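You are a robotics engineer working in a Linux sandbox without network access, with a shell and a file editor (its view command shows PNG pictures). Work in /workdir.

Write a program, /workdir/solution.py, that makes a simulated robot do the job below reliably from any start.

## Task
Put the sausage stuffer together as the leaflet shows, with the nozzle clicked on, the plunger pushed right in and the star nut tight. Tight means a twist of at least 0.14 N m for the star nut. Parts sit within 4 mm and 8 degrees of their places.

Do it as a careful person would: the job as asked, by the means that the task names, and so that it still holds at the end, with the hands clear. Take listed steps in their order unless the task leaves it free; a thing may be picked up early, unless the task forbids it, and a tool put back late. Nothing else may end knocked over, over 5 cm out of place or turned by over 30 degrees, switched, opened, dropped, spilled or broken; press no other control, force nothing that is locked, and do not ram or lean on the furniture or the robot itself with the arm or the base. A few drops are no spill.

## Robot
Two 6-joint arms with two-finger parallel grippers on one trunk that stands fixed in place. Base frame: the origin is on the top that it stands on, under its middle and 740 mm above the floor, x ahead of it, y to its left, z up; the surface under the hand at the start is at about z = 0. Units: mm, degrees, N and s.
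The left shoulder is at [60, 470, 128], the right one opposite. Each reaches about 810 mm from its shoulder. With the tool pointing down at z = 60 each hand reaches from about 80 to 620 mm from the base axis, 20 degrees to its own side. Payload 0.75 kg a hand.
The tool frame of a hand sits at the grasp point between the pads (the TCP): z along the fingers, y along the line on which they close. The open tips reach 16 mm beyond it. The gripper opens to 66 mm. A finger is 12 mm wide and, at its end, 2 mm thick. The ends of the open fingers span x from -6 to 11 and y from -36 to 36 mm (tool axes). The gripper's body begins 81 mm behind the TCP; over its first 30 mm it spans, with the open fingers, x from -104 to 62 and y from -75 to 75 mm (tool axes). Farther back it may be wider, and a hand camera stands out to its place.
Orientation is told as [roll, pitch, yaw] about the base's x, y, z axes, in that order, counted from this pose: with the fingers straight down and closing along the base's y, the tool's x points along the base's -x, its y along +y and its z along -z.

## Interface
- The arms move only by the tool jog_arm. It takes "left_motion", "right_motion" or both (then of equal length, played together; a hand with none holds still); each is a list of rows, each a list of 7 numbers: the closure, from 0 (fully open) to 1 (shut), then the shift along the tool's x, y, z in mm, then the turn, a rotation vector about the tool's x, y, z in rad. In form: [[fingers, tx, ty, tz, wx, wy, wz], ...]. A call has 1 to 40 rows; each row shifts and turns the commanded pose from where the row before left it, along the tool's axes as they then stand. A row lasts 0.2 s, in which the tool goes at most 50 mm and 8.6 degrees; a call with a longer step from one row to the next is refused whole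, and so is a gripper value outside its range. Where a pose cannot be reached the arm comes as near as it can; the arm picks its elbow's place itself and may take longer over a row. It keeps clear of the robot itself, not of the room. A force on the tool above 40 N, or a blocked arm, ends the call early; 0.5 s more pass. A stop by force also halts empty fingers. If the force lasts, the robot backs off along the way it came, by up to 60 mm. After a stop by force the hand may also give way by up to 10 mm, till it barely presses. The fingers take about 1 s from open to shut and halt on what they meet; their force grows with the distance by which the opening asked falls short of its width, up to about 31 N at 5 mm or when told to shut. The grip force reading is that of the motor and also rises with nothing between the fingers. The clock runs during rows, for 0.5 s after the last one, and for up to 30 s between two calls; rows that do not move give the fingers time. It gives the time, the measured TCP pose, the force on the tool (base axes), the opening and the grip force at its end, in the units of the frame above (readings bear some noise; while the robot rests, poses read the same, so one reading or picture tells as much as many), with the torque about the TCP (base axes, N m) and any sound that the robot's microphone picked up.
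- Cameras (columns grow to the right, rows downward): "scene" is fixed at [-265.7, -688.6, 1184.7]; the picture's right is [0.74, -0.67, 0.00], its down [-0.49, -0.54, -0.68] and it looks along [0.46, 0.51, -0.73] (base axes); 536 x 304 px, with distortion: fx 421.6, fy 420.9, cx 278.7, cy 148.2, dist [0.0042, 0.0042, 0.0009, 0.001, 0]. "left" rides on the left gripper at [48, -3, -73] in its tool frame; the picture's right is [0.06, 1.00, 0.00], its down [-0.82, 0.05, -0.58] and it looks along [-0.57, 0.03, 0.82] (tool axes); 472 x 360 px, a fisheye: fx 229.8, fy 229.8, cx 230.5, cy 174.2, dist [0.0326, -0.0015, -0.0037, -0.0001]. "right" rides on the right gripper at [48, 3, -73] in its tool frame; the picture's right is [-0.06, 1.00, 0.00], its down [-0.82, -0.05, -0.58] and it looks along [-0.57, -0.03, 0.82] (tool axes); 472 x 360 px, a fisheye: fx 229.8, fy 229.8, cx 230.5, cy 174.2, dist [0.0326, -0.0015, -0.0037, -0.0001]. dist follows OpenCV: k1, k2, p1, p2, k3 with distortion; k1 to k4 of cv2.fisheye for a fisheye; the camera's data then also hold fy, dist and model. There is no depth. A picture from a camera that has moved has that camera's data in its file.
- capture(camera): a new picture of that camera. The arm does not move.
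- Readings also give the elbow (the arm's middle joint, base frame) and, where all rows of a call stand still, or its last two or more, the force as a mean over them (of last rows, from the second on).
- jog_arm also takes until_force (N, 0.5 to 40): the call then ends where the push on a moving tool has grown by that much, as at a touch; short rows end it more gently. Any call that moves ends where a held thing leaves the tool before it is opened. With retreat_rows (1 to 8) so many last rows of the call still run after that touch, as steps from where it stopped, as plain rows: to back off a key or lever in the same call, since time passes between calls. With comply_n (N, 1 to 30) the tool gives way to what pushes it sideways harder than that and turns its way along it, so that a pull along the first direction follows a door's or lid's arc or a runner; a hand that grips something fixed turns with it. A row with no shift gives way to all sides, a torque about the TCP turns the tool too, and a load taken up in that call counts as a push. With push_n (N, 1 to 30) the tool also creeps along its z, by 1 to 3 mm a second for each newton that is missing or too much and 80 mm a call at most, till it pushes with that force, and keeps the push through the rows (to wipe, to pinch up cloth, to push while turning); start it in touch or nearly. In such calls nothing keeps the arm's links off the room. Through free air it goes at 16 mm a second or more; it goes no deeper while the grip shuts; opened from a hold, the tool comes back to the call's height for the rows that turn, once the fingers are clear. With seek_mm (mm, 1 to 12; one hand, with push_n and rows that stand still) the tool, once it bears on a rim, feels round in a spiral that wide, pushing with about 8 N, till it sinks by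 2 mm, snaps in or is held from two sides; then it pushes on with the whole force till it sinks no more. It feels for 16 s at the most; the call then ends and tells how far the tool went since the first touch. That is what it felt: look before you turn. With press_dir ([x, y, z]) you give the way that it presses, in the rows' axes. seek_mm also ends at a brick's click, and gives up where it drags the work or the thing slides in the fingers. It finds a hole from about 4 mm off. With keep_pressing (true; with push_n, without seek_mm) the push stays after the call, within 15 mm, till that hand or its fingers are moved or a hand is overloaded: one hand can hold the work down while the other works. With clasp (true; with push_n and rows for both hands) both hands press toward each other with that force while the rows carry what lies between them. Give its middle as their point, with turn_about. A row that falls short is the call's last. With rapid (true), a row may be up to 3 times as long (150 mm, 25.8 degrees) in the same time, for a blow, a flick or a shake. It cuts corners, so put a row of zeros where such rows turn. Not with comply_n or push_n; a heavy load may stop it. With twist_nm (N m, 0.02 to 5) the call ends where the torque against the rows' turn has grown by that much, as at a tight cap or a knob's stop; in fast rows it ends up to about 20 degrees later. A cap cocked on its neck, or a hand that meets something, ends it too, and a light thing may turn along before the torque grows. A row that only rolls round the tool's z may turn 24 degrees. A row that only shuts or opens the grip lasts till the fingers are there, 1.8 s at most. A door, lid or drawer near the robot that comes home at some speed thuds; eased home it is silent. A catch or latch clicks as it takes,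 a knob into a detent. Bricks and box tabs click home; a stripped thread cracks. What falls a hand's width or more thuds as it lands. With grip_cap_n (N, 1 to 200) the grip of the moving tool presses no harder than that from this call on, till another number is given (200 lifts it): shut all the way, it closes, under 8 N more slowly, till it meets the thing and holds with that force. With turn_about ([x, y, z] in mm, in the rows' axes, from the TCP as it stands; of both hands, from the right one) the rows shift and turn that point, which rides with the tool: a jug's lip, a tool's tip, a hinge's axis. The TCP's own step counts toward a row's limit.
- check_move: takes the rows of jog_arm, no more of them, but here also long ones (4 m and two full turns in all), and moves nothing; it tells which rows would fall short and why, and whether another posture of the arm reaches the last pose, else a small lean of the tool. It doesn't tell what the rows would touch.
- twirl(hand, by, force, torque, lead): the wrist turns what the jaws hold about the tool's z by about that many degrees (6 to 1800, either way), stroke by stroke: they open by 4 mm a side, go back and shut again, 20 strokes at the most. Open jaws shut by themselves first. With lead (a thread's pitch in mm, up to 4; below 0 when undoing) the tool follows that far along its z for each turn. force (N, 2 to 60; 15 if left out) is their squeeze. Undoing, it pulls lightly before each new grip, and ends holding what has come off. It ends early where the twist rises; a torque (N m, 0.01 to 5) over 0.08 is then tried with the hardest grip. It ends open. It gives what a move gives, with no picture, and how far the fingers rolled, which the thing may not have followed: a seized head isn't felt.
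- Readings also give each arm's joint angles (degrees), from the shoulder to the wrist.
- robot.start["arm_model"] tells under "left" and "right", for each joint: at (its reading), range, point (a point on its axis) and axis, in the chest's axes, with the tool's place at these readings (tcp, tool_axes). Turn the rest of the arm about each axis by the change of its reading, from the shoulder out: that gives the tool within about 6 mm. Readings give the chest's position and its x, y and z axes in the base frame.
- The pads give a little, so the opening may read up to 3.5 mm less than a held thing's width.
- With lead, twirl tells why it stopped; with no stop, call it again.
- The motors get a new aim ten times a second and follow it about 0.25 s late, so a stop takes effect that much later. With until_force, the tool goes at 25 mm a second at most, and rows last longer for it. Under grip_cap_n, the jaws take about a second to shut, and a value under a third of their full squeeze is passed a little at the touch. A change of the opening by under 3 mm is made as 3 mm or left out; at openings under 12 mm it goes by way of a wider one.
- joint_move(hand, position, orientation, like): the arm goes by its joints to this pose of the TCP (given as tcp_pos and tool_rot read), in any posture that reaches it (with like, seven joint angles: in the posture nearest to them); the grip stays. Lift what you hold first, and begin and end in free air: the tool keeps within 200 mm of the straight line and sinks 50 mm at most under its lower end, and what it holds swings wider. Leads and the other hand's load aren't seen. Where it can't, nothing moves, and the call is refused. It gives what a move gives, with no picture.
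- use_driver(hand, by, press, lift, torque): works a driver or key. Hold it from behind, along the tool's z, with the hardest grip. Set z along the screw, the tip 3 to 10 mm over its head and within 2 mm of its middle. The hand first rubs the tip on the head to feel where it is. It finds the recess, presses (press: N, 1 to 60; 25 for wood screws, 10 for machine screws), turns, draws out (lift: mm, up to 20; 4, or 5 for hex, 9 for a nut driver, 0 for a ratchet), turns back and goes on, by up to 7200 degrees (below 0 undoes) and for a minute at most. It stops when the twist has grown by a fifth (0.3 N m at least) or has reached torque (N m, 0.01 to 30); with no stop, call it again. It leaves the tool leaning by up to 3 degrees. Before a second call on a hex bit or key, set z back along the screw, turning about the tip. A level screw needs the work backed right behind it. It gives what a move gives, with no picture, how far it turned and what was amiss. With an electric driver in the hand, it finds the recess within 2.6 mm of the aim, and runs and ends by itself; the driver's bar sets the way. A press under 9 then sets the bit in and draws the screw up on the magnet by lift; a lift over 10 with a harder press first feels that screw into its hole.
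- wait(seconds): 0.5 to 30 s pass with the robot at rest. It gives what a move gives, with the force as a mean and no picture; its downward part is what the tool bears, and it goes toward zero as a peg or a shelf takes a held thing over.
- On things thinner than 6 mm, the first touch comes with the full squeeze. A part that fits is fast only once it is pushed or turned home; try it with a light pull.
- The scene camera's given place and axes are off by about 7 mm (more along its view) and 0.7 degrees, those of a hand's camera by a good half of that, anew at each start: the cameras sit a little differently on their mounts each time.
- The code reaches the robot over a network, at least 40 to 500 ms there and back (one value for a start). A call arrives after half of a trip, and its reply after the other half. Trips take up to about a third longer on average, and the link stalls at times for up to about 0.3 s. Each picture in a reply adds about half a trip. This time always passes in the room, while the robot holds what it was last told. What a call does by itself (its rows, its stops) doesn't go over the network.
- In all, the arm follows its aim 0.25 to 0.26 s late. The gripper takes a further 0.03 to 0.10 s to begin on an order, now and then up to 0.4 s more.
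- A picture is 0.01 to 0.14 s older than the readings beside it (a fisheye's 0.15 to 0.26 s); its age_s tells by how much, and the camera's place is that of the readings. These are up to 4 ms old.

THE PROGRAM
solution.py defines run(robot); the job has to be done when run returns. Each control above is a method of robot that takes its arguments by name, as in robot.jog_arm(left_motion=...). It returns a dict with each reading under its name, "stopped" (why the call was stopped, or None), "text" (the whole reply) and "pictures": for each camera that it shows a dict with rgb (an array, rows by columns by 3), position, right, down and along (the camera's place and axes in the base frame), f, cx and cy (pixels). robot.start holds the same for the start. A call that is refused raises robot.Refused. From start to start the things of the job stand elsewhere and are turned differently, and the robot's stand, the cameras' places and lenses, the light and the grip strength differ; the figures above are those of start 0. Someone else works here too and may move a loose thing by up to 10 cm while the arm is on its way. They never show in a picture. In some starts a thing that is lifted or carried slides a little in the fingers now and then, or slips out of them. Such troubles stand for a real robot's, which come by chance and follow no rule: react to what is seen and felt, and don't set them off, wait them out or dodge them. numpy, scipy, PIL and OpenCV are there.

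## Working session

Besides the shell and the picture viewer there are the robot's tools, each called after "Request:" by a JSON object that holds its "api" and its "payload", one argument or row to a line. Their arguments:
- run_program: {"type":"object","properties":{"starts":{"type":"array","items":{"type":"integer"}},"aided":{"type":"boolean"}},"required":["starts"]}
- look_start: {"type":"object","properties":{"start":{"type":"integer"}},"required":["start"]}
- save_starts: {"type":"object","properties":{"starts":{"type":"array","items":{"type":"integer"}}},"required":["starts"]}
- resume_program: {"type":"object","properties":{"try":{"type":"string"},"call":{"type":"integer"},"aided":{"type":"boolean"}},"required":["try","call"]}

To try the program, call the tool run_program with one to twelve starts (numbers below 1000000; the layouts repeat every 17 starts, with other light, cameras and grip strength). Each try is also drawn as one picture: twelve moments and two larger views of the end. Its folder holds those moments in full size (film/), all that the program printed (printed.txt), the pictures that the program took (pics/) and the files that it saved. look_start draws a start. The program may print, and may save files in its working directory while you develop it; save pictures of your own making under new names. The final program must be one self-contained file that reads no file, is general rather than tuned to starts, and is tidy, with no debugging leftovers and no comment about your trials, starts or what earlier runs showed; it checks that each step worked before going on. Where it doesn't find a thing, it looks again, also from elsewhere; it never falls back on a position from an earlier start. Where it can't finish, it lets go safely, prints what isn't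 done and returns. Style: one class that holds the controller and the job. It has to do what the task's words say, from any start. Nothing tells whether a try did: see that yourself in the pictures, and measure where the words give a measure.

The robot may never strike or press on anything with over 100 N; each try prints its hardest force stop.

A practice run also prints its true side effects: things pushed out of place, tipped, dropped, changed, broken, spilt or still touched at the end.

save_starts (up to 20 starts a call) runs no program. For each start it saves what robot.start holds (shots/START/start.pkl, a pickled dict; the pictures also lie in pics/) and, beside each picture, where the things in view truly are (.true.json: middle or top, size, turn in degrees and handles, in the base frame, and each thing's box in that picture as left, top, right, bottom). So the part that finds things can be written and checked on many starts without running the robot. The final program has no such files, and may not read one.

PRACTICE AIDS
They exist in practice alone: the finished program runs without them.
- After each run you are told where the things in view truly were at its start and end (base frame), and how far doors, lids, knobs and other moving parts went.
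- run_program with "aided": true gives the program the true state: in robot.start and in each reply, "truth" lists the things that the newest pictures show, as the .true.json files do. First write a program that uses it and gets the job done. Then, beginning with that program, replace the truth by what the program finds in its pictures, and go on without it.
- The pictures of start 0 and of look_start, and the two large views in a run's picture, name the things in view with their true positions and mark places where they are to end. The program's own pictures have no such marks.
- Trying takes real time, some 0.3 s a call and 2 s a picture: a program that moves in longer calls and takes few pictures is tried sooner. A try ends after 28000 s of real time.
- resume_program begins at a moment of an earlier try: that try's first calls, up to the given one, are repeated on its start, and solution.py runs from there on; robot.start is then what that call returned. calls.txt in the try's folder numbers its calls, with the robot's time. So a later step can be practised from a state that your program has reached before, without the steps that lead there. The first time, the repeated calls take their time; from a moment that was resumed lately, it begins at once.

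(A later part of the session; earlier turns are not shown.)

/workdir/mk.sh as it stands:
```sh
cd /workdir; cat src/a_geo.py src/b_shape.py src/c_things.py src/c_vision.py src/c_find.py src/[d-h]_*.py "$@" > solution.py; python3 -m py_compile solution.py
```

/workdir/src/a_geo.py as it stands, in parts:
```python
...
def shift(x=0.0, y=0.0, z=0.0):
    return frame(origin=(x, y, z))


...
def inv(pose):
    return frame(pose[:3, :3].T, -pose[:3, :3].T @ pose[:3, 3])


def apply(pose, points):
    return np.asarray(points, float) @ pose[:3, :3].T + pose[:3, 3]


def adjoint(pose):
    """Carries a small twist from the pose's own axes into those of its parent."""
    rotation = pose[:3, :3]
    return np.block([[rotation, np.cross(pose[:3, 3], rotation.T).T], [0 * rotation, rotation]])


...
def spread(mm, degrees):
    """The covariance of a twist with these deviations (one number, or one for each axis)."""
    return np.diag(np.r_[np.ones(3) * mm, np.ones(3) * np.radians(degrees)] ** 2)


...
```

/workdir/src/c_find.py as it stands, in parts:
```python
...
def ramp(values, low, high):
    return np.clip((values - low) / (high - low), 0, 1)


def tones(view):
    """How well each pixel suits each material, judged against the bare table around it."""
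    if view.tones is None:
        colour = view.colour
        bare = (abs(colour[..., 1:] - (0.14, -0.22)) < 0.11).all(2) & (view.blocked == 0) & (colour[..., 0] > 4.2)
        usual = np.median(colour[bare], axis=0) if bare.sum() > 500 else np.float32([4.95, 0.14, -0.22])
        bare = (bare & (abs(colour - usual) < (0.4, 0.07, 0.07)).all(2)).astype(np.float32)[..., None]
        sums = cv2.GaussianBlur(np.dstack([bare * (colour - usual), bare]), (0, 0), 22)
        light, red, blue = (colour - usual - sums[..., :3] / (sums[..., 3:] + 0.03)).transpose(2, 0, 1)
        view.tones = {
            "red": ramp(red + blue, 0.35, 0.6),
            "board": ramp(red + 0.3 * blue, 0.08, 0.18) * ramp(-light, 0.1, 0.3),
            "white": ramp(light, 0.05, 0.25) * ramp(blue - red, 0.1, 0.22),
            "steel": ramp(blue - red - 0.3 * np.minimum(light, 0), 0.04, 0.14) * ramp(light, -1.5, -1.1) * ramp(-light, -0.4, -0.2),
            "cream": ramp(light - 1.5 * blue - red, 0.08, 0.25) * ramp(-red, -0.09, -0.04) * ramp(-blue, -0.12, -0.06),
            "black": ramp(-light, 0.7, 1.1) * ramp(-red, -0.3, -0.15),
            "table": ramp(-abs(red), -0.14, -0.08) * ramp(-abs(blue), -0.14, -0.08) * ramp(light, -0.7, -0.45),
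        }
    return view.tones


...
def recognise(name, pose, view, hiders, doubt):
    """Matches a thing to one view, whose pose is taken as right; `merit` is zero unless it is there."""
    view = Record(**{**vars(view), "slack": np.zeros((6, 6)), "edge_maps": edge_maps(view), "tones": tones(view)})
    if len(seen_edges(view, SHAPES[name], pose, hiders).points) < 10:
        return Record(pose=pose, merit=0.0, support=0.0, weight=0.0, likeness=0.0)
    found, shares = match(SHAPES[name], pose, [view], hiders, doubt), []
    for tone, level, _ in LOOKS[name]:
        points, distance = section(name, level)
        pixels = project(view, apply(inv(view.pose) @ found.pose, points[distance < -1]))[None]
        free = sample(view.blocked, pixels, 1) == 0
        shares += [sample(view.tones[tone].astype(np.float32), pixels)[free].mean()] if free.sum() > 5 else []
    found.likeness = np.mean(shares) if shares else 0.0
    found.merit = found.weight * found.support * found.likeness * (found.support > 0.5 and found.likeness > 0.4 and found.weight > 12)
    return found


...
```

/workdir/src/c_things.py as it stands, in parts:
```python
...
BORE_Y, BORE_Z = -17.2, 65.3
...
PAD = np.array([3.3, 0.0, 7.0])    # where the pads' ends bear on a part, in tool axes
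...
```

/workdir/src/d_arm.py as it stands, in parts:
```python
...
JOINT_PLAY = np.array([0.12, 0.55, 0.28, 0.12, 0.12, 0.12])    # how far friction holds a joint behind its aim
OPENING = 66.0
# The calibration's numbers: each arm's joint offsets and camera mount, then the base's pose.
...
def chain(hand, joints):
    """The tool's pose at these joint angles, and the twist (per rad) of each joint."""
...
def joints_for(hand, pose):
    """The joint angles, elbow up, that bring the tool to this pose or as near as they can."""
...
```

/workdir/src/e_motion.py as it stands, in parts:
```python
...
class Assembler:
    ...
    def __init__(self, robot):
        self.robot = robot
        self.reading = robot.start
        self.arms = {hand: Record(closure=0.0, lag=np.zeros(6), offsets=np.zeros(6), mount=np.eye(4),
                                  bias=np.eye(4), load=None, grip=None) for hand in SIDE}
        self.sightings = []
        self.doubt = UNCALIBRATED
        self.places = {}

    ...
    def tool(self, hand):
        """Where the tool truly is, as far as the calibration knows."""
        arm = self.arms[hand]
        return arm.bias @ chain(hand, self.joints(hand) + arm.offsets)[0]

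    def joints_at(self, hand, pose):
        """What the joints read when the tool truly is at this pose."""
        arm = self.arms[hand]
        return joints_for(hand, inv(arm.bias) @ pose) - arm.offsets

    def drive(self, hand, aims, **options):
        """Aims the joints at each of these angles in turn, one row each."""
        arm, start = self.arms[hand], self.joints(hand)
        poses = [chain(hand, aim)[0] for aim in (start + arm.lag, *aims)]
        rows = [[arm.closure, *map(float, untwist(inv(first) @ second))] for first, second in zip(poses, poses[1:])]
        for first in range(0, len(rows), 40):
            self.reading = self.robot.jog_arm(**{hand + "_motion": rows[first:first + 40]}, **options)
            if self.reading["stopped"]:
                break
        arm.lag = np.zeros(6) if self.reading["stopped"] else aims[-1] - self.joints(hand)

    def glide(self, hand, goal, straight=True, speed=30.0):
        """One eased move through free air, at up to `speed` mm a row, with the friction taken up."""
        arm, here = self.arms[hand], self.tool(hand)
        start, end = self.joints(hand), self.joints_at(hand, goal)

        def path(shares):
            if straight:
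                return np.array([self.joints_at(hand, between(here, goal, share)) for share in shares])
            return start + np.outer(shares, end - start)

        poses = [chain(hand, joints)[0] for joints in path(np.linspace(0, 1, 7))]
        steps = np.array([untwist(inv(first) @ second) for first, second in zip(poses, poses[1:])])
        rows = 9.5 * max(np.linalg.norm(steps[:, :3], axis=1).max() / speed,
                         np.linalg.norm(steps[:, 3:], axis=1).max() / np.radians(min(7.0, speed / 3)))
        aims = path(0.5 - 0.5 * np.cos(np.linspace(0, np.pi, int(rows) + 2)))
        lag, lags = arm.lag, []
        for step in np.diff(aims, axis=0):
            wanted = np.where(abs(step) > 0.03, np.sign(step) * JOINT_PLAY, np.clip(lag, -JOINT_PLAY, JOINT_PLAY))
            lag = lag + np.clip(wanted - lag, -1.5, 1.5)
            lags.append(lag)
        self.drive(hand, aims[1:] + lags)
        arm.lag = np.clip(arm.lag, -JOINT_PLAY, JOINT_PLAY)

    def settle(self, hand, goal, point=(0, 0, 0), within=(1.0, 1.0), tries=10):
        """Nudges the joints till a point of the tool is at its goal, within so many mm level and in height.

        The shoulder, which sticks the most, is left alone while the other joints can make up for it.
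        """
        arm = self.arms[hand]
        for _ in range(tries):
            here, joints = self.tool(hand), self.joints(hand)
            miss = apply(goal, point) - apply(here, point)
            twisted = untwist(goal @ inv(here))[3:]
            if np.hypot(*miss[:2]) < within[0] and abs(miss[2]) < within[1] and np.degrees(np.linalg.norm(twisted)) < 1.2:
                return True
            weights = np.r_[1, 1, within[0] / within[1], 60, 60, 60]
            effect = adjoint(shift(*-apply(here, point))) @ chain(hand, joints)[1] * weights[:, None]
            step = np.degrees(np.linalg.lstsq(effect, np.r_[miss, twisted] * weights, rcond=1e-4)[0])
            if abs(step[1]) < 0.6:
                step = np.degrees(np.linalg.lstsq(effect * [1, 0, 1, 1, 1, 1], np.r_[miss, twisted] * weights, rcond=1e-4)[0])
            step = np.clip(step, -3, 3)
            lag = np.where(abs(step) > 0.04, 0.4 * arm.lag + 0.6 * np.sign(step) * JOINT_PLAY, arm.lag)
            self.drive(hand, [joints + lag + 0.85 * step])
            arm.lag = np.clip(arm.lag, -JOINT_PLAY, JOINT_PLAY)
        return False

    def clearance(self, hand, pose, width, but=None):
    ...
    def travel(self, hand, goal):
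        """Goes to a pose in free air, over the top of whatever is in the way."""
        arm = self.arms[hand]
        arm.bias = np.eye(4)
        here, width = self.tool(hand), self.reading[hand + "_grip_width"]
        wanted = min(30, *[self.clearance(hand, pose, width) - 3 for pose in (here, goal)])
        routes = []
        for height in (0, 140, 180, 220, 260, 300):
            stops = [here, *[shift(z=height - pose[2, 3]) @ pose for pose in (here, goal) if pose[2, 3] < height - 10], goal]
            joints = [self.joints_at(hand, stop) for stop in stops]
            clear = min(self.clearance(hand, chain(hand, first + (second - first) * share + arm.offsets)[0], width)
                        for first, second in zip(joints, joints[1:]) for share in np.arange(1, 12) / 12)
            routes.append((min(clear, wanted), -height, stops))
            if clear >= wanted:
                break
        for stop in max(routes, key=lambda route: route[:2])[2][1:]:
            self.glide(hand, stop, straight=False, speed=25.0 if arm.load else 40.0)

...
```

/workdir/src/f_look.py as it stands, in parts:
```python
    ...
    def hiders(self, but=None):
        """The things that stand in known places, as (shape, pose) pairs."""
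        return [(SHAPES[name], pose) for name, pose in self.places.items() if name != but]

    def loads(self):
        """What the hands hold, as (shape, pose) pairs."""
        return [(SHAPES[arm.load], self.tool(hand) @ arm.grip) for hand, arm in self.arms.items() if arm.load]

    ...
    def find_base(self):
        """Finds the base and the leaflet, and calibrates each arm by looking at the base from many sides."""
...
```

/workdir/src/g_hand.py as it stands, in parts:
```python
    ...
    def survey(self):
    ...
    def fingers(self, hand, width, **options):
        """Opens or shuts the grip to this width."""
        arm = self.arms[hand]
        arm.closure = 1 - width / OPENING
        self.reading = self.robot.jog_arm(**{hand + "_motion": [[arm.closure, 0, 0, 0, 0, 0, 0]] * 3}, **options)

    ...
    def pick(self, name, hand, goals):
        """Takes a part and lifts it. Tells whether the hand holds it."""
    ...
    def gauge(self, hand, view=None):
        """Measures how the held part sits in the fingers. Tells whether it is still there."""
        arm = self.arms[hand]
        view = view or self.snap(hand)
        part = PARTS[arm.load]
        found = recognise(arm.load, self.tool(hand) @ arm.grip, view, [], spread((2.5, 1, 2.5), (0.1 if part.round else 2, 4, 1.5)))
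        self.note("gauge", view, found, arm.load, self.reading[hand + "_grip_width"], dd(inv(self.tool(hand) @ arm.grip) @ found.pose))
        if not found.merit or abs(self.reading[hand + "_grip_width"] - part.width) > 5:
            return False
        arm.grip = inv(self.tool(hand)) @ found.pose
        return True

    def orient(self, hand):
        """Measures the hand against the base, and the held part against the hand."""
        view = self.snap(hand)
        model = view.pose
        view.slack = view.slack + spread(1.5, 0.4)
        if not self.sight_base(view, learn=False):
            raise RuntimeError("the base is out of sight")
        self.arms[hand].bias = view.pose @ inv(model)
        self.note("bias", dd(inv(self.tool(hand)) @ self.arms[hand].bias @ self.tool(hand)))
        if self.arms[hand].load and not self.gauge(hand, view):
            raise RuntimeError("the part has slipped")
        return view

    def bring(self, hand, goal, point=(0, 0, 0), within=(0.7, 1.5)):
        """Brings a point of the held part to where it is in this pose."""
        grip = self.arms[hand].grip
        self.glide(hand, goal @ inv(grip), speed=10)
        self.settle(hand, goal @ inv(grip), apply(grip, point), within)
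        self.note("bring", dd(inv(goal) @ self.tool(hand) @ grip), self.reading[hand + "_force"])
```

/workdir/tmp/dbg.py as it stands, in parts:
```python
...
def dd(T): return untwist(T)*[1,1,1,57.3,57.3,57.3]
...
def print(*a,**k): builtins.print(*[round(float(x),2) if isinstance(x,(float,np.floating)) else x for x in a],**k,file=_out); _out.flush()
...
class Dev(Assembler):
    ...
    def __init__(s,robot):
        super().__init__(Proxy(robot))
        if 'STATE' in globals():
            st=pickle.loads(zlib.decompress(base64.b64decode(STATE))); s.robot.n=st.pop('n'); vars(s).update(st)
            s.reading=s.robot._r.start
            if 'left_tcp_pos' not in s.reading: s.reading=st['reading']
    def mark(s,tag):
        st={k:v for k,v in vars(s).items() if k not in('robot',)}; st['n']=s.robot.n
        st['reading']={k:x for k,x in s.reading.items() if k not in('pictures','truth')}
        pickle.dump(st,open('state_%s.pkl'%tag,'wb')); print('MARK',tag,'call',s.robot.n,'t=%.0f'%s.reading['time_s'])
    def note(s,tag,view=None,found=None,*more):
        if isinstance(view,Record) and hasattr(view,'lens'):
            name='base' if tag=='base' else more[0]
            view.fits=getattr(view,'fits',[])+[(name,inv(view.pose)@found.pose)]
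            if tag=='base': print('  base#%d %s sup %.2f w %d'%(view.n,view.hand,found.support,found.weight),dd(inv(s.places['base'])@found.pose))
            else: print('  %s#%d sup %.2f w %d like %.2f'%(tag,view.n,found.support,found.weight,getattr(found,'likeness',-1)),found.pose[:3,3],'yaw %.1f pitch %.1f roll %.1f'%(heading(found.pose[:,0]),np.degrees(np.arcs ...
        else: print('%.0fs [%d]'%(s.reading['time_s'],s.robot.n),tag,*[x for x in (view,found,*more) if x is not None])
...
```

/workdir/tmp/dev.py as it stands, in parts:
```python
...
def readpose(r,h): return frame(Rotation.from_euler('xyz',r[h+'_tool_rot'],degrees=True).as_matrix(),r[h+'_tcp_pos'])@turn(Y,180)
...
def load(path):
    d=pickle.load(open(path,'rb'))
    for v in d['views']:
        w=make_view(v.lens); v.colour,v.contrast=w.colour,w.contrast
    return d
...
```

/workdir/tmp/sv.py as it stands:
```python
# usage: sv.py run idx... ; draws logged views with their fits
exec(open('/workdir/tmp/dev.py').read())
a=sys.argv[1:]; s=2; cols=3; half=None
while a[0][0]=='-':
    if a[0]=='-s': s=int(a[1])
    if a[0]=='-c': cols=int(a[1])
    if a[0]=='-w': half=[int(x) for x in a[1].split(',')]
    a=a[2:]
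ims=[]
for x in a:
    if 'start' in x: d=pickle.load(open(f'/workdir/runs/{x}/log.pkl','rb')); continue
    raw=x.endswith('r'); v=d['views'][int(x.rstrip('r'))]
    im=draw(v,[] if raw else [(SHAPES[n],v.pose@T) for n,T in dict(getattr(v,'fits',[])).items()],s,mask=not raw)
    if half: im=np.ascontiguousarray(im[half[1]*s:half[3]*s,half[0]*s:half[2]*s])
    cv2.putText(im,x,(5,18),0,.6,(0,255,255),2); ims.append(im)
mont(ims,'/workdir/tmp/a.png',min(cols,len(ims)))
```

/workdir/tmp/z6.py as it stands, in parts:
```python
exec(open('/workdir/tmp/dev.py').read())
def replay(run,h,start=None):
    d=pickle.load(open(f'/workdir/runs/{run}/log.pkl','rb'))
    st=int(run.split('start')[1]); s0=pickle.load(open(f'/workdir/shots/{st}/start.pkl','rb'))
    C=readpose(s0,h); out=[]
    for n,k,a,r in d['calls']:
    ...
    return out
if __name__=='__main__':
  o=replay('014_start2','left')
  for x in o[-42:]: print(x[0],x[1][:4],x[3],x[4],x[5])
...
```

```bash
cd /workdir; cat > tmp/z7.py <<'EOF'
exec(open('/workdir/tmp/z6.py').read().split("if __"+"name")[0])
o=replay('014_start2','left')
for x in o[-24::2]: print(x[0],x[2].round(0),x[3],x[5],x[6])
d=pickle.load(open('/workdir/runs/014_start2/log.pkl','rb'))
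for n,k,a,r in d['calls'][-14:]:
    if 'left_joint angles' in r: print(n,r['left_joint angles'],joints_for('left',readpose(r,'left')),r['left_tcp_pos'],r['left_tool_rot'])
EOF
python3 tmp/z7.py
```

```text
133 [ 36.  20.  89.  -3.  71. -53.] [-0.    0.01  0.68 -0.34 -0.6  -0.12] [ 0.2 -0.8  1.5] [0.17 0.16 0.08]
135 [ 37.  20.  90.  -3.  70. -53.] [-0.35  0.3   0.56 -0.45  0.08 -0.82] [ 3.7 -4.8  9.4] [0.09 0.1  0.18]
137 [ 37.  20.  90.  -3.  70. -53.] [-0.72  0.33  0.9  -0.49  0.34 -1.44] [ 6.  -6.7  8.1] [0.14 0.07 0.23]
139 [ 37.  20.  90.  -3.  70. -53.] [-1.03  0.34  1.04 -0.66  0.47 -1.63] [ 5.6 -8.3  6.5] [ 0.09 -0.11  0.3 ]
141 [ 36.  20.  90.  -3.  70. -53.] [-1.26  0.41  1.05 -1.03  0.75 -1.26] [ 5.  -9.3  6.1] [-0.14 -0.18  0.25]
143 [ 36.  20.  90.  -3.  70. -54.] [-1.48  0.38  1.16 -1.31  0.87 -0.65] [  7.1 -12.1   5.5] [-0.2   0.08  0.19]
146 [ 33.  17.  95.   5.  63. -61.] [-1.82  0.88  1.19 -0.9   0.11 -0.71] [ 3.1 -7.8 13.7] [0.12 0.12 0.06]
148 [ 32.  18.  96.   6.  62. -62.] [-0.88  0.93  0.7  -1.29 -0.37  1.21] [-0.5 -2.9 12.1] [-0.07  0.26 -0.05]
150 [ 32.  18.  96.   5.  62. -61.] [-0.42  0.91  0.31 -0.58 -0.8   1.33] [-7.3  2.9 12.8] [-0.13  0.13 -0.18]
152 [ 33.  18.  96.   5.  62. -61.] [-0.01  0.93 -0.16  0.25 -1.02  0.94] [-12.8   9.8  12. ] [-0.19 -0.17 -0.16]
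154 [ 32.  18.  96.   5.  62. -61.] [ 0.64  0.87 -0.57  0.49 -1.32  1.09] [-12.3  11.6  11. ] [-0.04 -0.03 -0.19]
156 [ 32.  18.  96.   6.  62. -61.] [ 1.31  0.74 -0.88  0.67 -1.69  0.92] [-19.4  17.7  10.9] [-0.11 -0.48 -0.13]
146 [32.9, 17.1, 0.0, 95.0, 5.4, 63.1, -61.1] [ 32.95  17.01  95.11   5.44  63.05 -61.01] [420.2, 216.4, 86.1] [1.7, -6.7, -91.8]
147 [32.3, 18.3, 0.0, 95.8, 5.7, 62.3, -61.9] [ 32.28  18.22  95.86   5.68  62.36 -61.87] [420.5, 221.6, 73.3] [0.6, -6.2, -91.7]
148 [32.3, 18.3, 0.0, 95.8, 5.7, 62.3, -61.8] [ 32.22  18.21  95.94   5.78  62.23 -61.88] [420.6, 221.7, 73.0] [0.6, -6.3, -91.6]
149 [32.5, 18.3, 0.0, 96.0, 5.2, 62.0, -61.1] [ 32.45  18.21  96.09   5.29  61.92 -61.14] [420.6, 221.5, 72.2] [0.9, -6.0, -91.3]
150 [32.5, 18.3, 0.0, 96.0, 5.1, 62.0, -61.0] [ 32.48  18.25  96.04   5.18  61.97 -60.96] [420.7, 221.5, 72.1] [0.9, -5.9, -91.2]
151 [32.5, 18.3, 0.0, 96.0, 5.1, 61.9, -60.9] [ 32.51  18.22  96.09   5.12  61.85 -60.8 ] [420.8, 221.4, 72.1] [1.0, -5.9, -91.1]
152 [32.5, 18.3, 0.0, 96.0, 5.1, 61.9, -60.8] [ 32.51  18.24  96.08   5.11  61.83 -60.7 ] [420.9, 221.4, 72.0] [1.0, -5.9, -91.0]
153 [32.4, 18.3, 0.0, 96.0, 5.3, 61.9, -60.9] [ 32.38  18.28  96.02   5.43  61.93 -60.97] [420.9, 221.4, 72.0] [0.8, -6.1, -91.0]
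154 [32.4, 18.3, 0.0, 95.9, 5.4, 61.9, -60.9] [ 32.38  18.3   96.02   5.42  61.91 -60.88] [421.0, 221.4, 71.9] [0.8, -6.1, -90.9]
155 [32.4, 18.4, 0.0, 95.9, 5.4, 62.0, -60.8] [ 32.38  18.29  96.03   5.41  61.9  -60.77] [421.0, 221.4, 71.9] [0.8, -6.1, -90.8]
156 [32.3, 18.5, 0.0, 95.7, 5.5, 62.1, -60.9] [ 32.35  18.44  95.82   5.52  62.14 -60.85] [421.1, 221.2, 71.8] [0.6, -6.1, -90.8]
157 [32.3, 18.5, 0.0, 95.7, 5.6, 62.2, -60.9] [ 32.35  18.44  95.82   5.62  62.08 -60.89] [421.1, 220.8, 71.8] [0.6, -6.2, -90.8]
```

```bash
cd /workdir; python3 - <<'EOF'
s=open('src/c_find.py').read()
s=s.replace(" * ramp(light, -1.5, -1.1) * ramp(-light, -0.4, -0.2)"," * ramp(light, -2.2, -1.5) * ramp(-light, -0.4, -0.2)")
s=s.replace("found.likeness > 0.4","found.likeness > 0.3")
open('src/c_find.py','w').write(s)
s=open('src/d_arm.py').read()
s=s.replace("OPENING = 66.0","STIFFNESS = np.array([1300, 4500, 4500, 1000, 2700, 170])    # N mm for each degree behind the aim\nOPENING = 66.0")
open('src/d_arm.py','w').write(s)
s=open('src/e_motion.py').read()
s=s.replace("bias=np.eye(4), load=None, grip=None)","bias=np.eye(4), load=None, grip=None, touching=False)")
s=s.replace('''        arm.lag = np.zeros(6) if self.reading["stopped"] else aims[-1] - self.joints(hand)
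''','''        arm.lag = np.zeros(6) if self.reading["stopped"] else aims[-1] - self.joints(hand)
        if not arm.touching:    # in free air, any lag beyond the play is sag, which stays made up for
            arm.lag = np.clip(arm.lag, -JOINT_PLAY, JOINT_PLAY)
''')
s=s.replace('''        self.drive(hand, aims[1:] + lags)
        arm.lag = np.clip(arm.lag, -JOINT_PLAY, JOINT_PLAY)
''','''        self.drive(hand, aims[1:] + lags)
''')
s=s.replace('''            lag = np.where(abs(step) > 0.04, 0.4 * arm.lag + 0.6 * np.sign(step) * JOINT_PLAY, arm.lag)
            self.drive(hand, [joints + lag + 0.85 * step])
            arm.lag = np.clip(arm.lag, -JOINT_PLAY, JOINT_PLAY)
        return False
''','''            lag = np.clip(arm.lag, -JOINT_PLAY, JOINT_PLAY)
            self.drive(hand, [joints + 0.85 * step + np.where(abs(step) > 0.04, 0.4 * lag + 0.6 * np.sign(step) * JOINT_PLAY, lag)])
        return False

    def press(self, hand, pose, point, force):
        """Aims the tool at a pose, and beyond it by as much as makes a point of it push with this force."""
        joints = self.joints_at(hand, pose)
        effect = adjoint(shift(*-apply(pose, point))) @ chain(hand, joints)[1]
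        start, end = self.joints(hand) + self.arms[hand].lag, joints + force @ effect[:3] / STIFFNESS
        self.drive(hand, np.linspace(start, end, int(abs(end - start).max() / 0.7) + 3)[1:])
''')
s=s.replace("        arm.bias = np.eye(4)\n        here, width","        arm.bias, arm.touching = np.eye(4), False\n        here, width")
open('src/e_motion.py','w').write(s)
s=open('src/g_hand.py').read()
s=s.replace("if not found.merit or abs(","if found.support < 0.5 or abs(")
s=s.replace('''    def orient(self, hand):
        """Measures the hand against the base, and the held part against the hand."""''','''    def orient(self, hand, *names):
        """Measures the hand and the named parts against the base, and the held part against the hand."""''')
s=s.replace('''            raise RuntimeError("the part has slipped")
''','''            raise RuntimeError("the part has slipped")
        for name in names:
            found = recognise(name, self.places[name], view, self.hiders(name) + self.loads(), spread(1.5, (0.1, 0.7, 0.7)))
            self.note("part", view, found, name, dd(inv(self.places["base"]) @ found.pose))
            if found.support > 0.5:
                self.places[name] = found.pose
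''')
s=s.replace('''self.note("bring", dd(inv(goal) @ self.tool(hand) @ grip), self.reading[hand + "_force"])
''','''self.note("bring", dd(inv(goal) @ self.tool(hand) @ grip), self.reading[hand + "_force"])

    def held(self, hand, seat):
        """The held part's pose in the axes of its seat."""
        return inv(seat) @ self.tool(hand) @ self.arms[hand].grip

    def release(self, hand, width=OPENING):
        """Lets go of the held part and draws the hand up from it."""
        arm = self.arms[hand]
        self.places[arm.load], arm.load = self.tool(hand) @ arm.grip, None
        here = self.tool(hand)
        self.press(hand, here, PAD, np.zeros(3))
        self.fingers(hand, width)
        arm.touching = False
        self.glide(hand, shift(z=70) @ here, speed=12)
''')
open('src/g_hand.py','w').write(s)
EOF
cat > src/h_job.py <<'EOF'

    # ------------------------------------------------------------ the job

    def seat(self, name):
        return self.places["base"] @ SEATS[name]

    def fit_barrel(self):
        """Lowers the barrel with its shoulder sliding down the front cradle, so that its collar passes outside."""
        hand, seat = "left", self.seat("barrel")
        arm = self.arms[hand]
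        assert self.pick("barrel", hand, [seat, shift(z=60) @ seat])
        self.mark("held")
        self.travel(hand, seat @ shift(5, 0, 62) @ inv(arm.grip))
        self.orient(hand)
        self.bring(hand, seat @ shift(5, 0, 55), within=(1.5, 3))
        self.bring(hand, seat @ shift(3, 0, 32), (-57, 0, 0))
        self.orient(hand)
        arm.touching = True
        for along, height in ((-2, 31), (-2.5, 26), (-2.5, 20), (-1, 10)):
            self.glide(hand, seat @ shift(along, 0, height) @ inv(arm.grip), speed=5)
            self.note("down", dd(self.held(hand, seat)), self.reading[hand + "_force"])
        self.orient(hand)
        self.note("down", dd(self.held(hand, seat)), self.reading[hand + "_force"])
        self.glide(hand, seat @ shift(0, 0, -1) @ inv(arm.grip), speed=5)
        self.orient(hand)
        self.note("down", dd(self.held(hand, seat)), self.reading[hand + "_force"])
        self.release(hand)
        self.orient(hand, "barrel")

    def fit_nozzle(self):
        hand, seat = "left", self.seat("nozzle")
        arm, mouth = self.arms[hand], (42.5, 0, 0)
        assert self.pick("nozzle", hand, [seat, seat @ shift(-30, 0, 30)])
        self.mark("nozzleheld")
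        self.travel(hand, seat @ shift(-35, 0, 25) @ inv(arm.grip))
        self.orient(hand, "barrel")
        self.bring(hand, seat @ shift(-24, 0, 0), mouth, (1, 1))
        self.orient(hand, "barrel")
        self.bring(hand, seat @ shift(-17, 0, 0), mouth, (0.7, 0.7))
        self.orient(hand, "barrel")
        self.mark("nozzleat")
        arm.touching = True
        for force in (2, 4, 6, 9, 12, 16, 20, 25):
            depth = self.held(hand, seat)[0, 3]
            self.press(hand, seat @ shift(min(depth + 2, 0)) @ inv(arm.grip), apply(arm.grip, mouth), force * seat[:3, 0])
            self.note("push", force, dd(self.held(hand, seat)), self.reading[hand + "_force"])
            self.orient(hand, "barrel")
            self.note("seen", force, dd(self.held(hand, seat)))
        self.release(hand)
        self.orient(hand, "barrel", "nozzle")
EOF
cat >> src/c_things.py <<'EOF'
SEATS = {"barrel": shift(-75.9, BORE_Y, BORE_Z), "nozzle": shift(-181.9, BORE_Y, BORE_Z)}
EOF
cat > tmp/x3.py <<'EOF'
def script(a):
    a.find_base(); a.survey(); a.mark('survey')
    a.fit_barrel(); a.mark('barrel')
    a.fit_nozzle(); a.mark('nozzle')
EOF
sh mk.sh tmp/dbg.py tmp/x3.py
```

```text
(no output)
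```

Request:
{"api": "run_program", "payload": {
  "starts": [0,2],
  "aided": true
}}

```text
start 0: the program ran to its end; ended at 215 s after 146 calls; force stops 0; side effects: st nozzle rest is still touched; picture: runs/015_start0/film.png
truly, at the start (base frame, mm): stuffer barrel middle [273.0, 259.0, 42.0], turned 10.0 degrees; plunger middle [308.0, -132.0, 33.0], turned -83.0 degrees; stuffer lever middle [570.0, -306.0, 8.0], turned -90.0 degrees; sausage nozzle middle [446.0, 379.0, 30.0], turned -141.0 degrees; star nut middle [448.0, 276.0, 11.0], turned 154.0 degrees; plunger rest middle [307.0, -124.0, 14.0], turned -83.0 degrees; barrel rest middle [269.0, 260.0, 15.0], turned -80.0 degrees; nozzle rest middle [444.0, 374.0, 13.0], turned -121.0 degrees; lever rest middle [561.0, -272.0, 8.0], turned 180.0 degrees; leaflet middle [703.0, 117.0, 133.0], turned -89.0 degrees
truly, at the end (base frame, mm): stuffer barrel middle [420.0, 118.0, 68.0], turned -1.0 degrees; plunger middle [308.0, -132.0, 33.0], turned -83.0 degrees; stuffer lever middle [570.0, -306.0, 8.0], turned -90.0 degrees; sausage nozzle middle [443.0, 378.0, 85.0], turned 132.0 degrees; star nut middle [448.0, 276.0, 11.0], turned 154.0 degrees; nozzle rest middle [441.0, 373.0, 68.0], turned -121.0 degrees; barrel rest middle [270.0, 261.0, 15.0], turned -80.0 degrees; meat basin middle [680.0, 580.0, 36.0], turned -90.0 degrees; leaflet middle [703.0, 117.0, 133.0], turned -89.0 degrees; lever rest middle [561.0, -272.0, 8.0], turned 180.0 degrees; plunger rest middle [307.0, -124.0, 14.0], turned -83.0 degrees
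ile "solution.py", line 1084, in script
    a.fit_nozzle(); a.mark('nozzle')
    ~~~~~~~~~~~~^^
  File "solution.py", line 1014, in fit_nozzle
    assert self.pick("nozzle", hand, [seat, seat @ shift(-30, 0, 30)])
           ~~~~~~~~~^^^^^^^^^^^^^^^^^^^^^^^^^^^^^^^^^^^^^^^^^^^^^^^^^^
AssertionError

start 2: the program ran to its end; ended at 247 s after 182 calls; force stops 0; side effects: none; picture: runs/015_start2/film.png
truly, at the start (base frame, mm): stuffer barrel middle [192.0, 253.0, 42.0], turned 30.0 degrees; plunger middle [279.0, -96.0, 33.0], turned -53.0 degrees; stuffer lever middle [455.0, -230.0, 8.0], turned -106.0 degrees; sausage nozzle middle [327.0, 401.0, 30.0], turned -75.0 degrees; star nut middle [550.0, 393.0, 11.0], turned -100.0 degrees; barrel rest middle [188.0, 253.0, 15.0], turned -60.0 degrees; nozzle rest middle [330.0, 397.0, 13.0], turned -55.0 degrees; leaflet middle [691.0, 198.0, 133.0], turned -92.0 degrees
truly, at the end (base frame, mm): stuffer barrel middle [419.0, 217.0, 68.0], turned -1.0 degrees; plunger middle [279.0, -96.0, 33.0], turned -53.0 degrees; stuffer lever middle [455.0, -230.0, 8.0], turned -106.0 degrees; sausage nozzle middle [419.0, 324.0, 68.0], turned 0.0 degrees; star nut middle [550.0, 393.0, 11.0], turned -100.0 degrees; nozzle rest middle [329.0, 394.0, 13.0], turned -56.0 degrees; barrel rest middle [188.0, 253.0, 15.0], turned -60.0 degrees; leaflet middle [691.0, 198.0, 133.0], turned -92.0 degrees; lever rest middle [496.0, -181.0, 8.0], turned -160.0 degrees; plunger rest middle [274.0, -90.0, 14.0], turned -53.0 degrees
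```

```bash
cd /workdir; sed -n '/MARK held/,$p' runs/015_start0/dbg.txt | grep -v "base#\|bias" | cut -c1-200 | head -32; echo; sed -n '/MARK held/,$p' runs/015_start2/dbg.txt | grep -v "base#\|bias" | cut -c1-200
```

```text
MARK held call 96 t=158
  gauge#24 sup 0.73 w 249 like 0.84 [419.2 113.4 127.3] yaw -89.7 pitch -0.6 roll 0.1 barrel 54.5 [-0.3  0.2  0.2 -0.   0.2 -0.2]
166s [101] bring [ 0.1  0.9  1.4  0.   0.1 -0. ] [0.5, -0.4, 0.5]
171s [107] bring [-0.4  0.5  1.3  0.5  0.1 -0. ] [6.1, -5.0, -2.5]
  gauge#25 sup 0.76 w 254 like 0.87 [419.3 115.2  99.5] yaw -90.0 pitch -0.1 roll 0.5 barrel 54.5 [ 0.2 -0.1  0.4  0.   0.   0.1]
174s [110] down [-1.1 -1.2 33.6  0.2 -0.1 -0. ] [7.2, -6.6, -2.8]
175s [111] down [-1.2 -2.  29.8  0.2 -0.2 -0. ] [3.4, -4.4, 0.4]
176s [112] down [-1.2 -1.7 26.8  0.5 -0.4 -0.1] [1.6, -1.4, -0.9]
178s [113] down [-1.   0.  19.   0.9 -0.7  0.3] [1.8, -0.2, 0.6]
  gauge#26 sup 0.72 w 243 like 0.90 [419.3 118.9  83.4] yaw -90.1 pitch 0.7 roll 0.6 barrel 54.5 [-0.3 -0.3  0.   0.  -0.  -0. ]
180s [115] down [-0.9  0.2 17.8  0.6 -0.7  0. ] [0.6, 0.8, -0.9]
  gauge#27 sup 0.72 w 243 like 0.88 [418.2 118.   72.6] yaw -90.1 pitch 0.7 roll 0.7 barrel 54.5 [ 0.2  0.3 -0.2 -0.  -0.  -0.1]
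183s [118] down [ 0.  -0.9  7.   0.8 -0.7  0.1] [0.8, -0.2, 0.1]
  part#28 sup 0.73 w 161 like 0.97 [419.1 119.3  67.5] yaw -90.3 pitch -0.5 roll 0.5 barrel [-77.2 -17.2  67.3   0.5   0.5  -0.2]
MARK barrel call 123 t=190
190s [123] plan 0.0 [ 24.7   0.    7.7   0.  160.    0. ] [ 24.7   0.    7.7  -0.  160.    0. ]
  spot#29 sup 0.89 w 49 like 0.91 [446.8 378.2  30.1] yaw -121.4 pitch -1.7 roll -0.0 nozzle
  spot#30 sup 0.89 w 72 like 0.82 [446.9 377.9  29.8] yaw -121.4 pitch -1.6 roll -0.0 nozzle
  spot#31 sup 0.91 w 91 like 0.50 [446.7 377.4  29.1] yaw -121.4 pitch -1.2 roll -0.0 nozzle
212s [143] shut 47.0 30.8 [ 1.1 -0.6  0.2 -0.3  0.5  0.2]
  gauge#32 sup 0.88 w 87 like 0.16 [443.9 377.2  83.4] yaw -121.5 pitch -0.2 roll -0.5 nozzle 47.0 [-0.2 -0.  -0.7 -0.  -0.6  0.1]
Traceback (most recent call last):
  File "solution.py", line 1078, in run
    try: script(a)
         ~~~~~~^^^
  File "solution.py", line 1084, in script
    a.fit_nozzle(); a.mark('nozzle')
    ~~~~~~~~~~~~^^
  File "solution.py", line 1014, in fit_nozzle
    assert self.pick("nozzle", hand, [seat, seat @ shift(-30, 0, 30)])
           ~~~~~~~~~^^^^^^^^^^^^^^^^^^^^^^^^^^^^^^^^^^^^^^^^^^^^^^^^^^
AssertionError

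MARK held call 91 t=144
  gauge#24 sup 0.79 w 233 like 0.97 [419.  213.8 125.9] yaw -89.5 pitch -0.2 roll -0.6 barrel 54.8 [-0.1  0.4 -0.  -0.1  0.3 -0.1]
151s [95] bring [ 0.   0.4  0.1 -0.3  0.2 -0.1] [-0.6, -0.6, -0.3]
155s [100] bring [-0.5  0.5  0.2 -0.6  0.6  0.5] [-5.3, 3.4, -3.9]
  gauge#25 sup 0.79 w 232 like 0.97 [421.9 215.7  98.9] yaw -89.3 pitch -0.9 roll -0.7 barrel 54.8 [ 0.2 -0.5  0.3  0.1  0.  -0.1]
158s [103] down [-1.   0.1 27.  -0.8  0.4  0.1] [6.4, -5.1, -2.7]
159s [104] down [-1.   0.5 23.9 -0.5  0.1  0.1] [6.3, -5.3, -2.3]
160s [105] down [-1.4  0.6 20.4 -0.1 -0.2  0. ] [5.4, -5.3, -1.6]
161s [106] down [-1.1  0.7 10.9 -0.4  0.2  0.2] [0.4, -0.4, 0.2]
  gauge#26 sup 0.80 w 235 like 0.96 [422.2 219.5  76.4] yaw -89.6 pitch -0.4 roll -0.3 barrel 54.8 [-0.2  0.  -0.   0.   0.   0.1]
162s [108] down [-0.8  0.7 10.7 -0.3  0.3  0.2] [0.3, -0.7, -0.3]
  gauge#27 sup 0.78 w 230 like 0.95 [422.2 218.1  66.7] yaw -89.6 pitch -0.4 roll -0.1 barrel 54.8 [ 0.1  0.2 -0.1  0.1  0.2 -0.1]
165s [111] down [ 0.7  0.7  1.  -0.1  0.3  0.2] [0.3, 1.7, 6.1]
  part#28 sup 0.78 w 219 like 0.91 [422.  218.3  66.4] yaw -89.3 pitch -0.1 roll -0.1 barrel [-75.4 -16.7  66.1  -0.1   0.1   0.5]
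MARK barrel call 116 t=172
172s [116] plan 0.37 [ 25.4   0.    7.6   0.  165.    0. ] [ 25.4   0.7   7.6  -0.9 164.9  -7.2]
  spot#29 sup 0.97 w 56 like 1.00 [328.  401.1  29.9] yaw -55.1 pitch -0.4 roll -0.0 nozzle
  spot#30 sup 0.96 w 80 like 1.00 [328.1 401.1  29.4] yaw -55.0 pitch -0.4 roll -0.0 nozzle
  spot#31 sup 0.95 w 98 like 1.00 [328.5 400.8  29. ] yaw -55.1 pitch -0.3 roll -0.0 nozzle
194s [131] shut 35.5 25.5 [-1.6  0.8  0.  -0.2 -0.6 -0. ]
  gauge#32 sup 0.90 w 71 like 0.92 [330.8 400.6  87.2] yaw -56.0 pitch 1.1 roll -4.9 nozzle 32.2 [ 2.2  2.   0.3  0.  -1.7 -0.9]
MARK nozzleheld call 134 t=197
  gauge#33 sup 0.90 w 70 like 0.94 [418.9 359.6  88.3] yaw -89.9 pitch 0.1 roll 0.0 nozzle 32.2 [ 0.2 -0.1 -0.1  0.1 -0.8  0. ]
  part#33 sup 0.80 w 99 like 0.65 [422.  219.1  66.1] yaw -89.1 pitch -0.2 roll -0.1 barrel [-76.3 -16.7  65.8  -0.1   0.2   0.7]
203s [138] bring [ 0.6 -0.2  0.7 -0.3  0.2 -0.1] [0.6, -0.2, 2.1]
  gauge#34 sup 0.90 w 70 like 0.94 [420.9 347.9  66.3] yaw -89.9 pitch -0.2 roll -0.4 nozzle 32.2 [ 0.4  0.2 -0.  -0.   0.   0. ]
  part#34 sup 0.79 w 148 like 0.73 [422.1 218.9  65.8] yaw -89.2 pitch -0.4 roll -0.1 barrel [-76.  -16.6  65.5  -0.1   0.4   0.6]
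214s [151] bring [ 0.5  0.4 -0.2 -0.   0.  -0.1] [2.0, -1.1, 1.9]
  gauge#35 sup 0.91 w 72 like 0.94 [421.5 341.6  65.6] yaw -90.0 pitch -0.1 roll -0.2 nozzle 32.2 [-0.2  0.2  0.3  0.  -0.  -0.1]
  part#35 sup 0.78 w 142 like 0.69 [422.2 218.6  65.8] yaw -89.3 pitch -0.4 roll -0.1 barrel [-75.7 -16.5  65.5  -0.1   0.3   0.5]
MARK nozzleat call 153 t=214
216s [154] push 2 [-10.8  -1.   -0.2  -0.1  -0.1  -0.4] [3.5, -0.6, -0.2]
  gauge#36 sup 0.94 w 72 like 0.94 [419.5 335.7  65.8] yaw -90.2 pitch -0.2 roll -0.1 nozzle 32.2 [-0.4 -0.6 -0.3  0.   0.3  0. ]
  part#36 sup 0.79 w 142 like 0.76 [422.1 218.2  65.8] yaw -89.3 pitch -0.4 roll -0.1 barrel [-75.4 -16.6  65.4  -0.1   0.3   0.5]
218s [156] seen 2 [-10.9  -1.6   0.   -0.1   0.2  -0.4]
219s [157] push 4 [-8.  -2.1  0.7 -0.2 -0.1  0.3] [-2.7, 4.5, -2.3]
  gauge#37 sup 0.94 w 73 like 0.93 [419.  332.7  67.3] yaw -89.6 pitch 0.2 roll -0.3 nozzle 32.2 [ 0.1  0.1  0.1 -0.  -0.3 -0.1]
  part#37 sup 0.77 w 131 like 0.66 [420.9 218.3  66.3] yaw -89.2 pitch -0.5 roll -0.1 barrel [-75.5 -17.7  65.9  -0.1   0.5   0.6]
220s [159] seen 4 [-7.9 -2.1  1.5 -0.3 -0.3  0.2]
222s [160] push 6 [-6.9 -1.9  1.4 -0.4 -0.3  0.5] [-2.2, 6.0, -2.1]
  gauge#38 sup 0.93 w 73 like 0.94 [418.4 331.1  67.7] yaw -89.0 pitch -0.3 roll 0.1 nozzle 32.2 [-0.1  0.2  0.2  0.   0.3  0.1]
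  part#38 sup 0.79 w 134 like 0.73 [419.8 217.5  66.3] yaw -89.6 pitch -0.8 roll -0.2 barrel [-74.7 -18.9  66.   -0.2   0.8   0.2]
223s [162] seen 6 [-6.4 -2.7  1.9  0.1  0.2  0.8]
225s [163] push 9 [-3.6 -1.9  1.6  0.1 -0.1  0.3] [-3.3, 8.6, -2.0]
  gauge#39 sup 0.93 w 72 like 0.94 [420.  328.3  67.1] yaw -89.6 pitch 0.0 roll -0.3 nozzle 32.2 [ 0.1 -0.4 -0.2  0.1  0.3  0.1]
  part#39 sup 0.79 w 129 like 0.69 [420.6 216.5  66.3] yaw -89.8 pitch -0.5 roll -0.5 barrel [-73.6 -18.1  65.9  -0.5   0.4   0. ]
226s [165] seen 9 [-3.5 -1.   1.3 -0.3 -0.1  0.2]
228s [166] push 12 [-2.5 -1.1  1.2 -0.2 -0.2  0.2] [0.5, 12.5, -1.0]
  gauge#40 sup 0.92 w 72 like 0.94 [420.1 327.2  67.6] yaw -89.7 pitch -0.0 roll -0.3 nozzle 32.2 [-0.1  0.3  0.3  0.  -0.   0. ]
  part#40 sup 0.80 w 126 like 0.70 [420.5 217.6  66.7] yaw -89.9 pitch -0.8 roll -0.5 barrel [-74.7 -18.1  66.4  -0.5   0.7  -0.1]
229s [168] seen 12 [-2.5 -1.   1.8 -0.3 -0.   0.1]
   [169] TEXT None ['heard: snap']
231s [169] push 16 [ 2.2 -0.5  1.8  0.2 -0.3 -0.4] [1.8, 14.0, 0.9]
  gauge#41 sup 0.96 w 74 like 0.93 [420.4 323.   67. ] yaw -90.1 pitch 0.5 roll 0.3 nozzle 32.2 [-0.3 -0.3  0.   0.  -0.1  0.1]
  part#41 sup 0.79 w 112 like 0.68 [420.6 218.4  67. ] yaw -89.8 pitch -0.7 roll -0.5 barrel [-75.6 -18.1  66.6  -0.5   0.6  -0. ]
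232s [171] seen 16 [ 1.8 -0.7  1.3  0.3 -0.6 -0.3]
234s [172] push 20 [ 1.8 -0.8  1.2  0.3 -0.6 -0.2] [-1.3, 19.0, -3.0]
  gauge#42 sup 0.96 w 74 like 0.94 [420.2 322.9  67. ] yaw -90.0 pitch 0.6 roll 0.3 nozzle 32.2 [-0.   0.1  0.  -0.  -0.1 -0. ]
  part#42 sup 0.80 w 113 like 0.66 [420.5 218.7  67.1] yaw -89.8 pitch -0.7 roll -0.5 barrel [-75.9 -18.2  66.7  -0.5   0.6   0. ]
235s [174] seen 20 [ 1.9 -0.9  1.2  0.3 -0.7 -0.2]
238s [175] push 25 [ 1.9 -1.   1.2  0.2 -0.7 -0.1] [-2.2, 24.4, -2.8]
  gauge#43 sup 0.95 w 74 like 0.93 [420.  322.8  67.2] yaw -89.8 pitch 0.5 roll 0.3 nozzle 32.2 [-0.  -0.  -0.   0.   0.1  0.1]
  part#43 sup 0.80 w 113 like 0.66 [420.4 218.9  67.4] yaw -89.7 pitch -0.6 roll -0.5 barrel [-76.1 -18.2  67.   -0.5   0.6   0.1]
239s [177] seen 25 [ 2.  -1.1  1.4  0.3 -0.5 -0. ]
  part#44 sup 0.74 w 117 like 0.70 [420.6 219.7  67.2] yaw -89.7 pitch -0.6 roll -0.5 barrel [-76.9 -18.1  66.8  -0.5   0.5   0.2]
  part#44 sup 0.92 w 63 like 1.00 [420.2 323.7  66.5] yaw -89.9 pitch 0.6 roll 0.3 nozzle [-180.8  -18.1   66.1    0.3   -0.6   -0.1]
MARK nozzle call 182 t=247
cpu 32.84
```

```bash
cd /workdir; python3 tmp/sv.py -c 3 -s 3 -w 130,60,340,300 015_start2 29 30r 31r 32r 015_start0 31r 32r
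```

```text
(no output)
```

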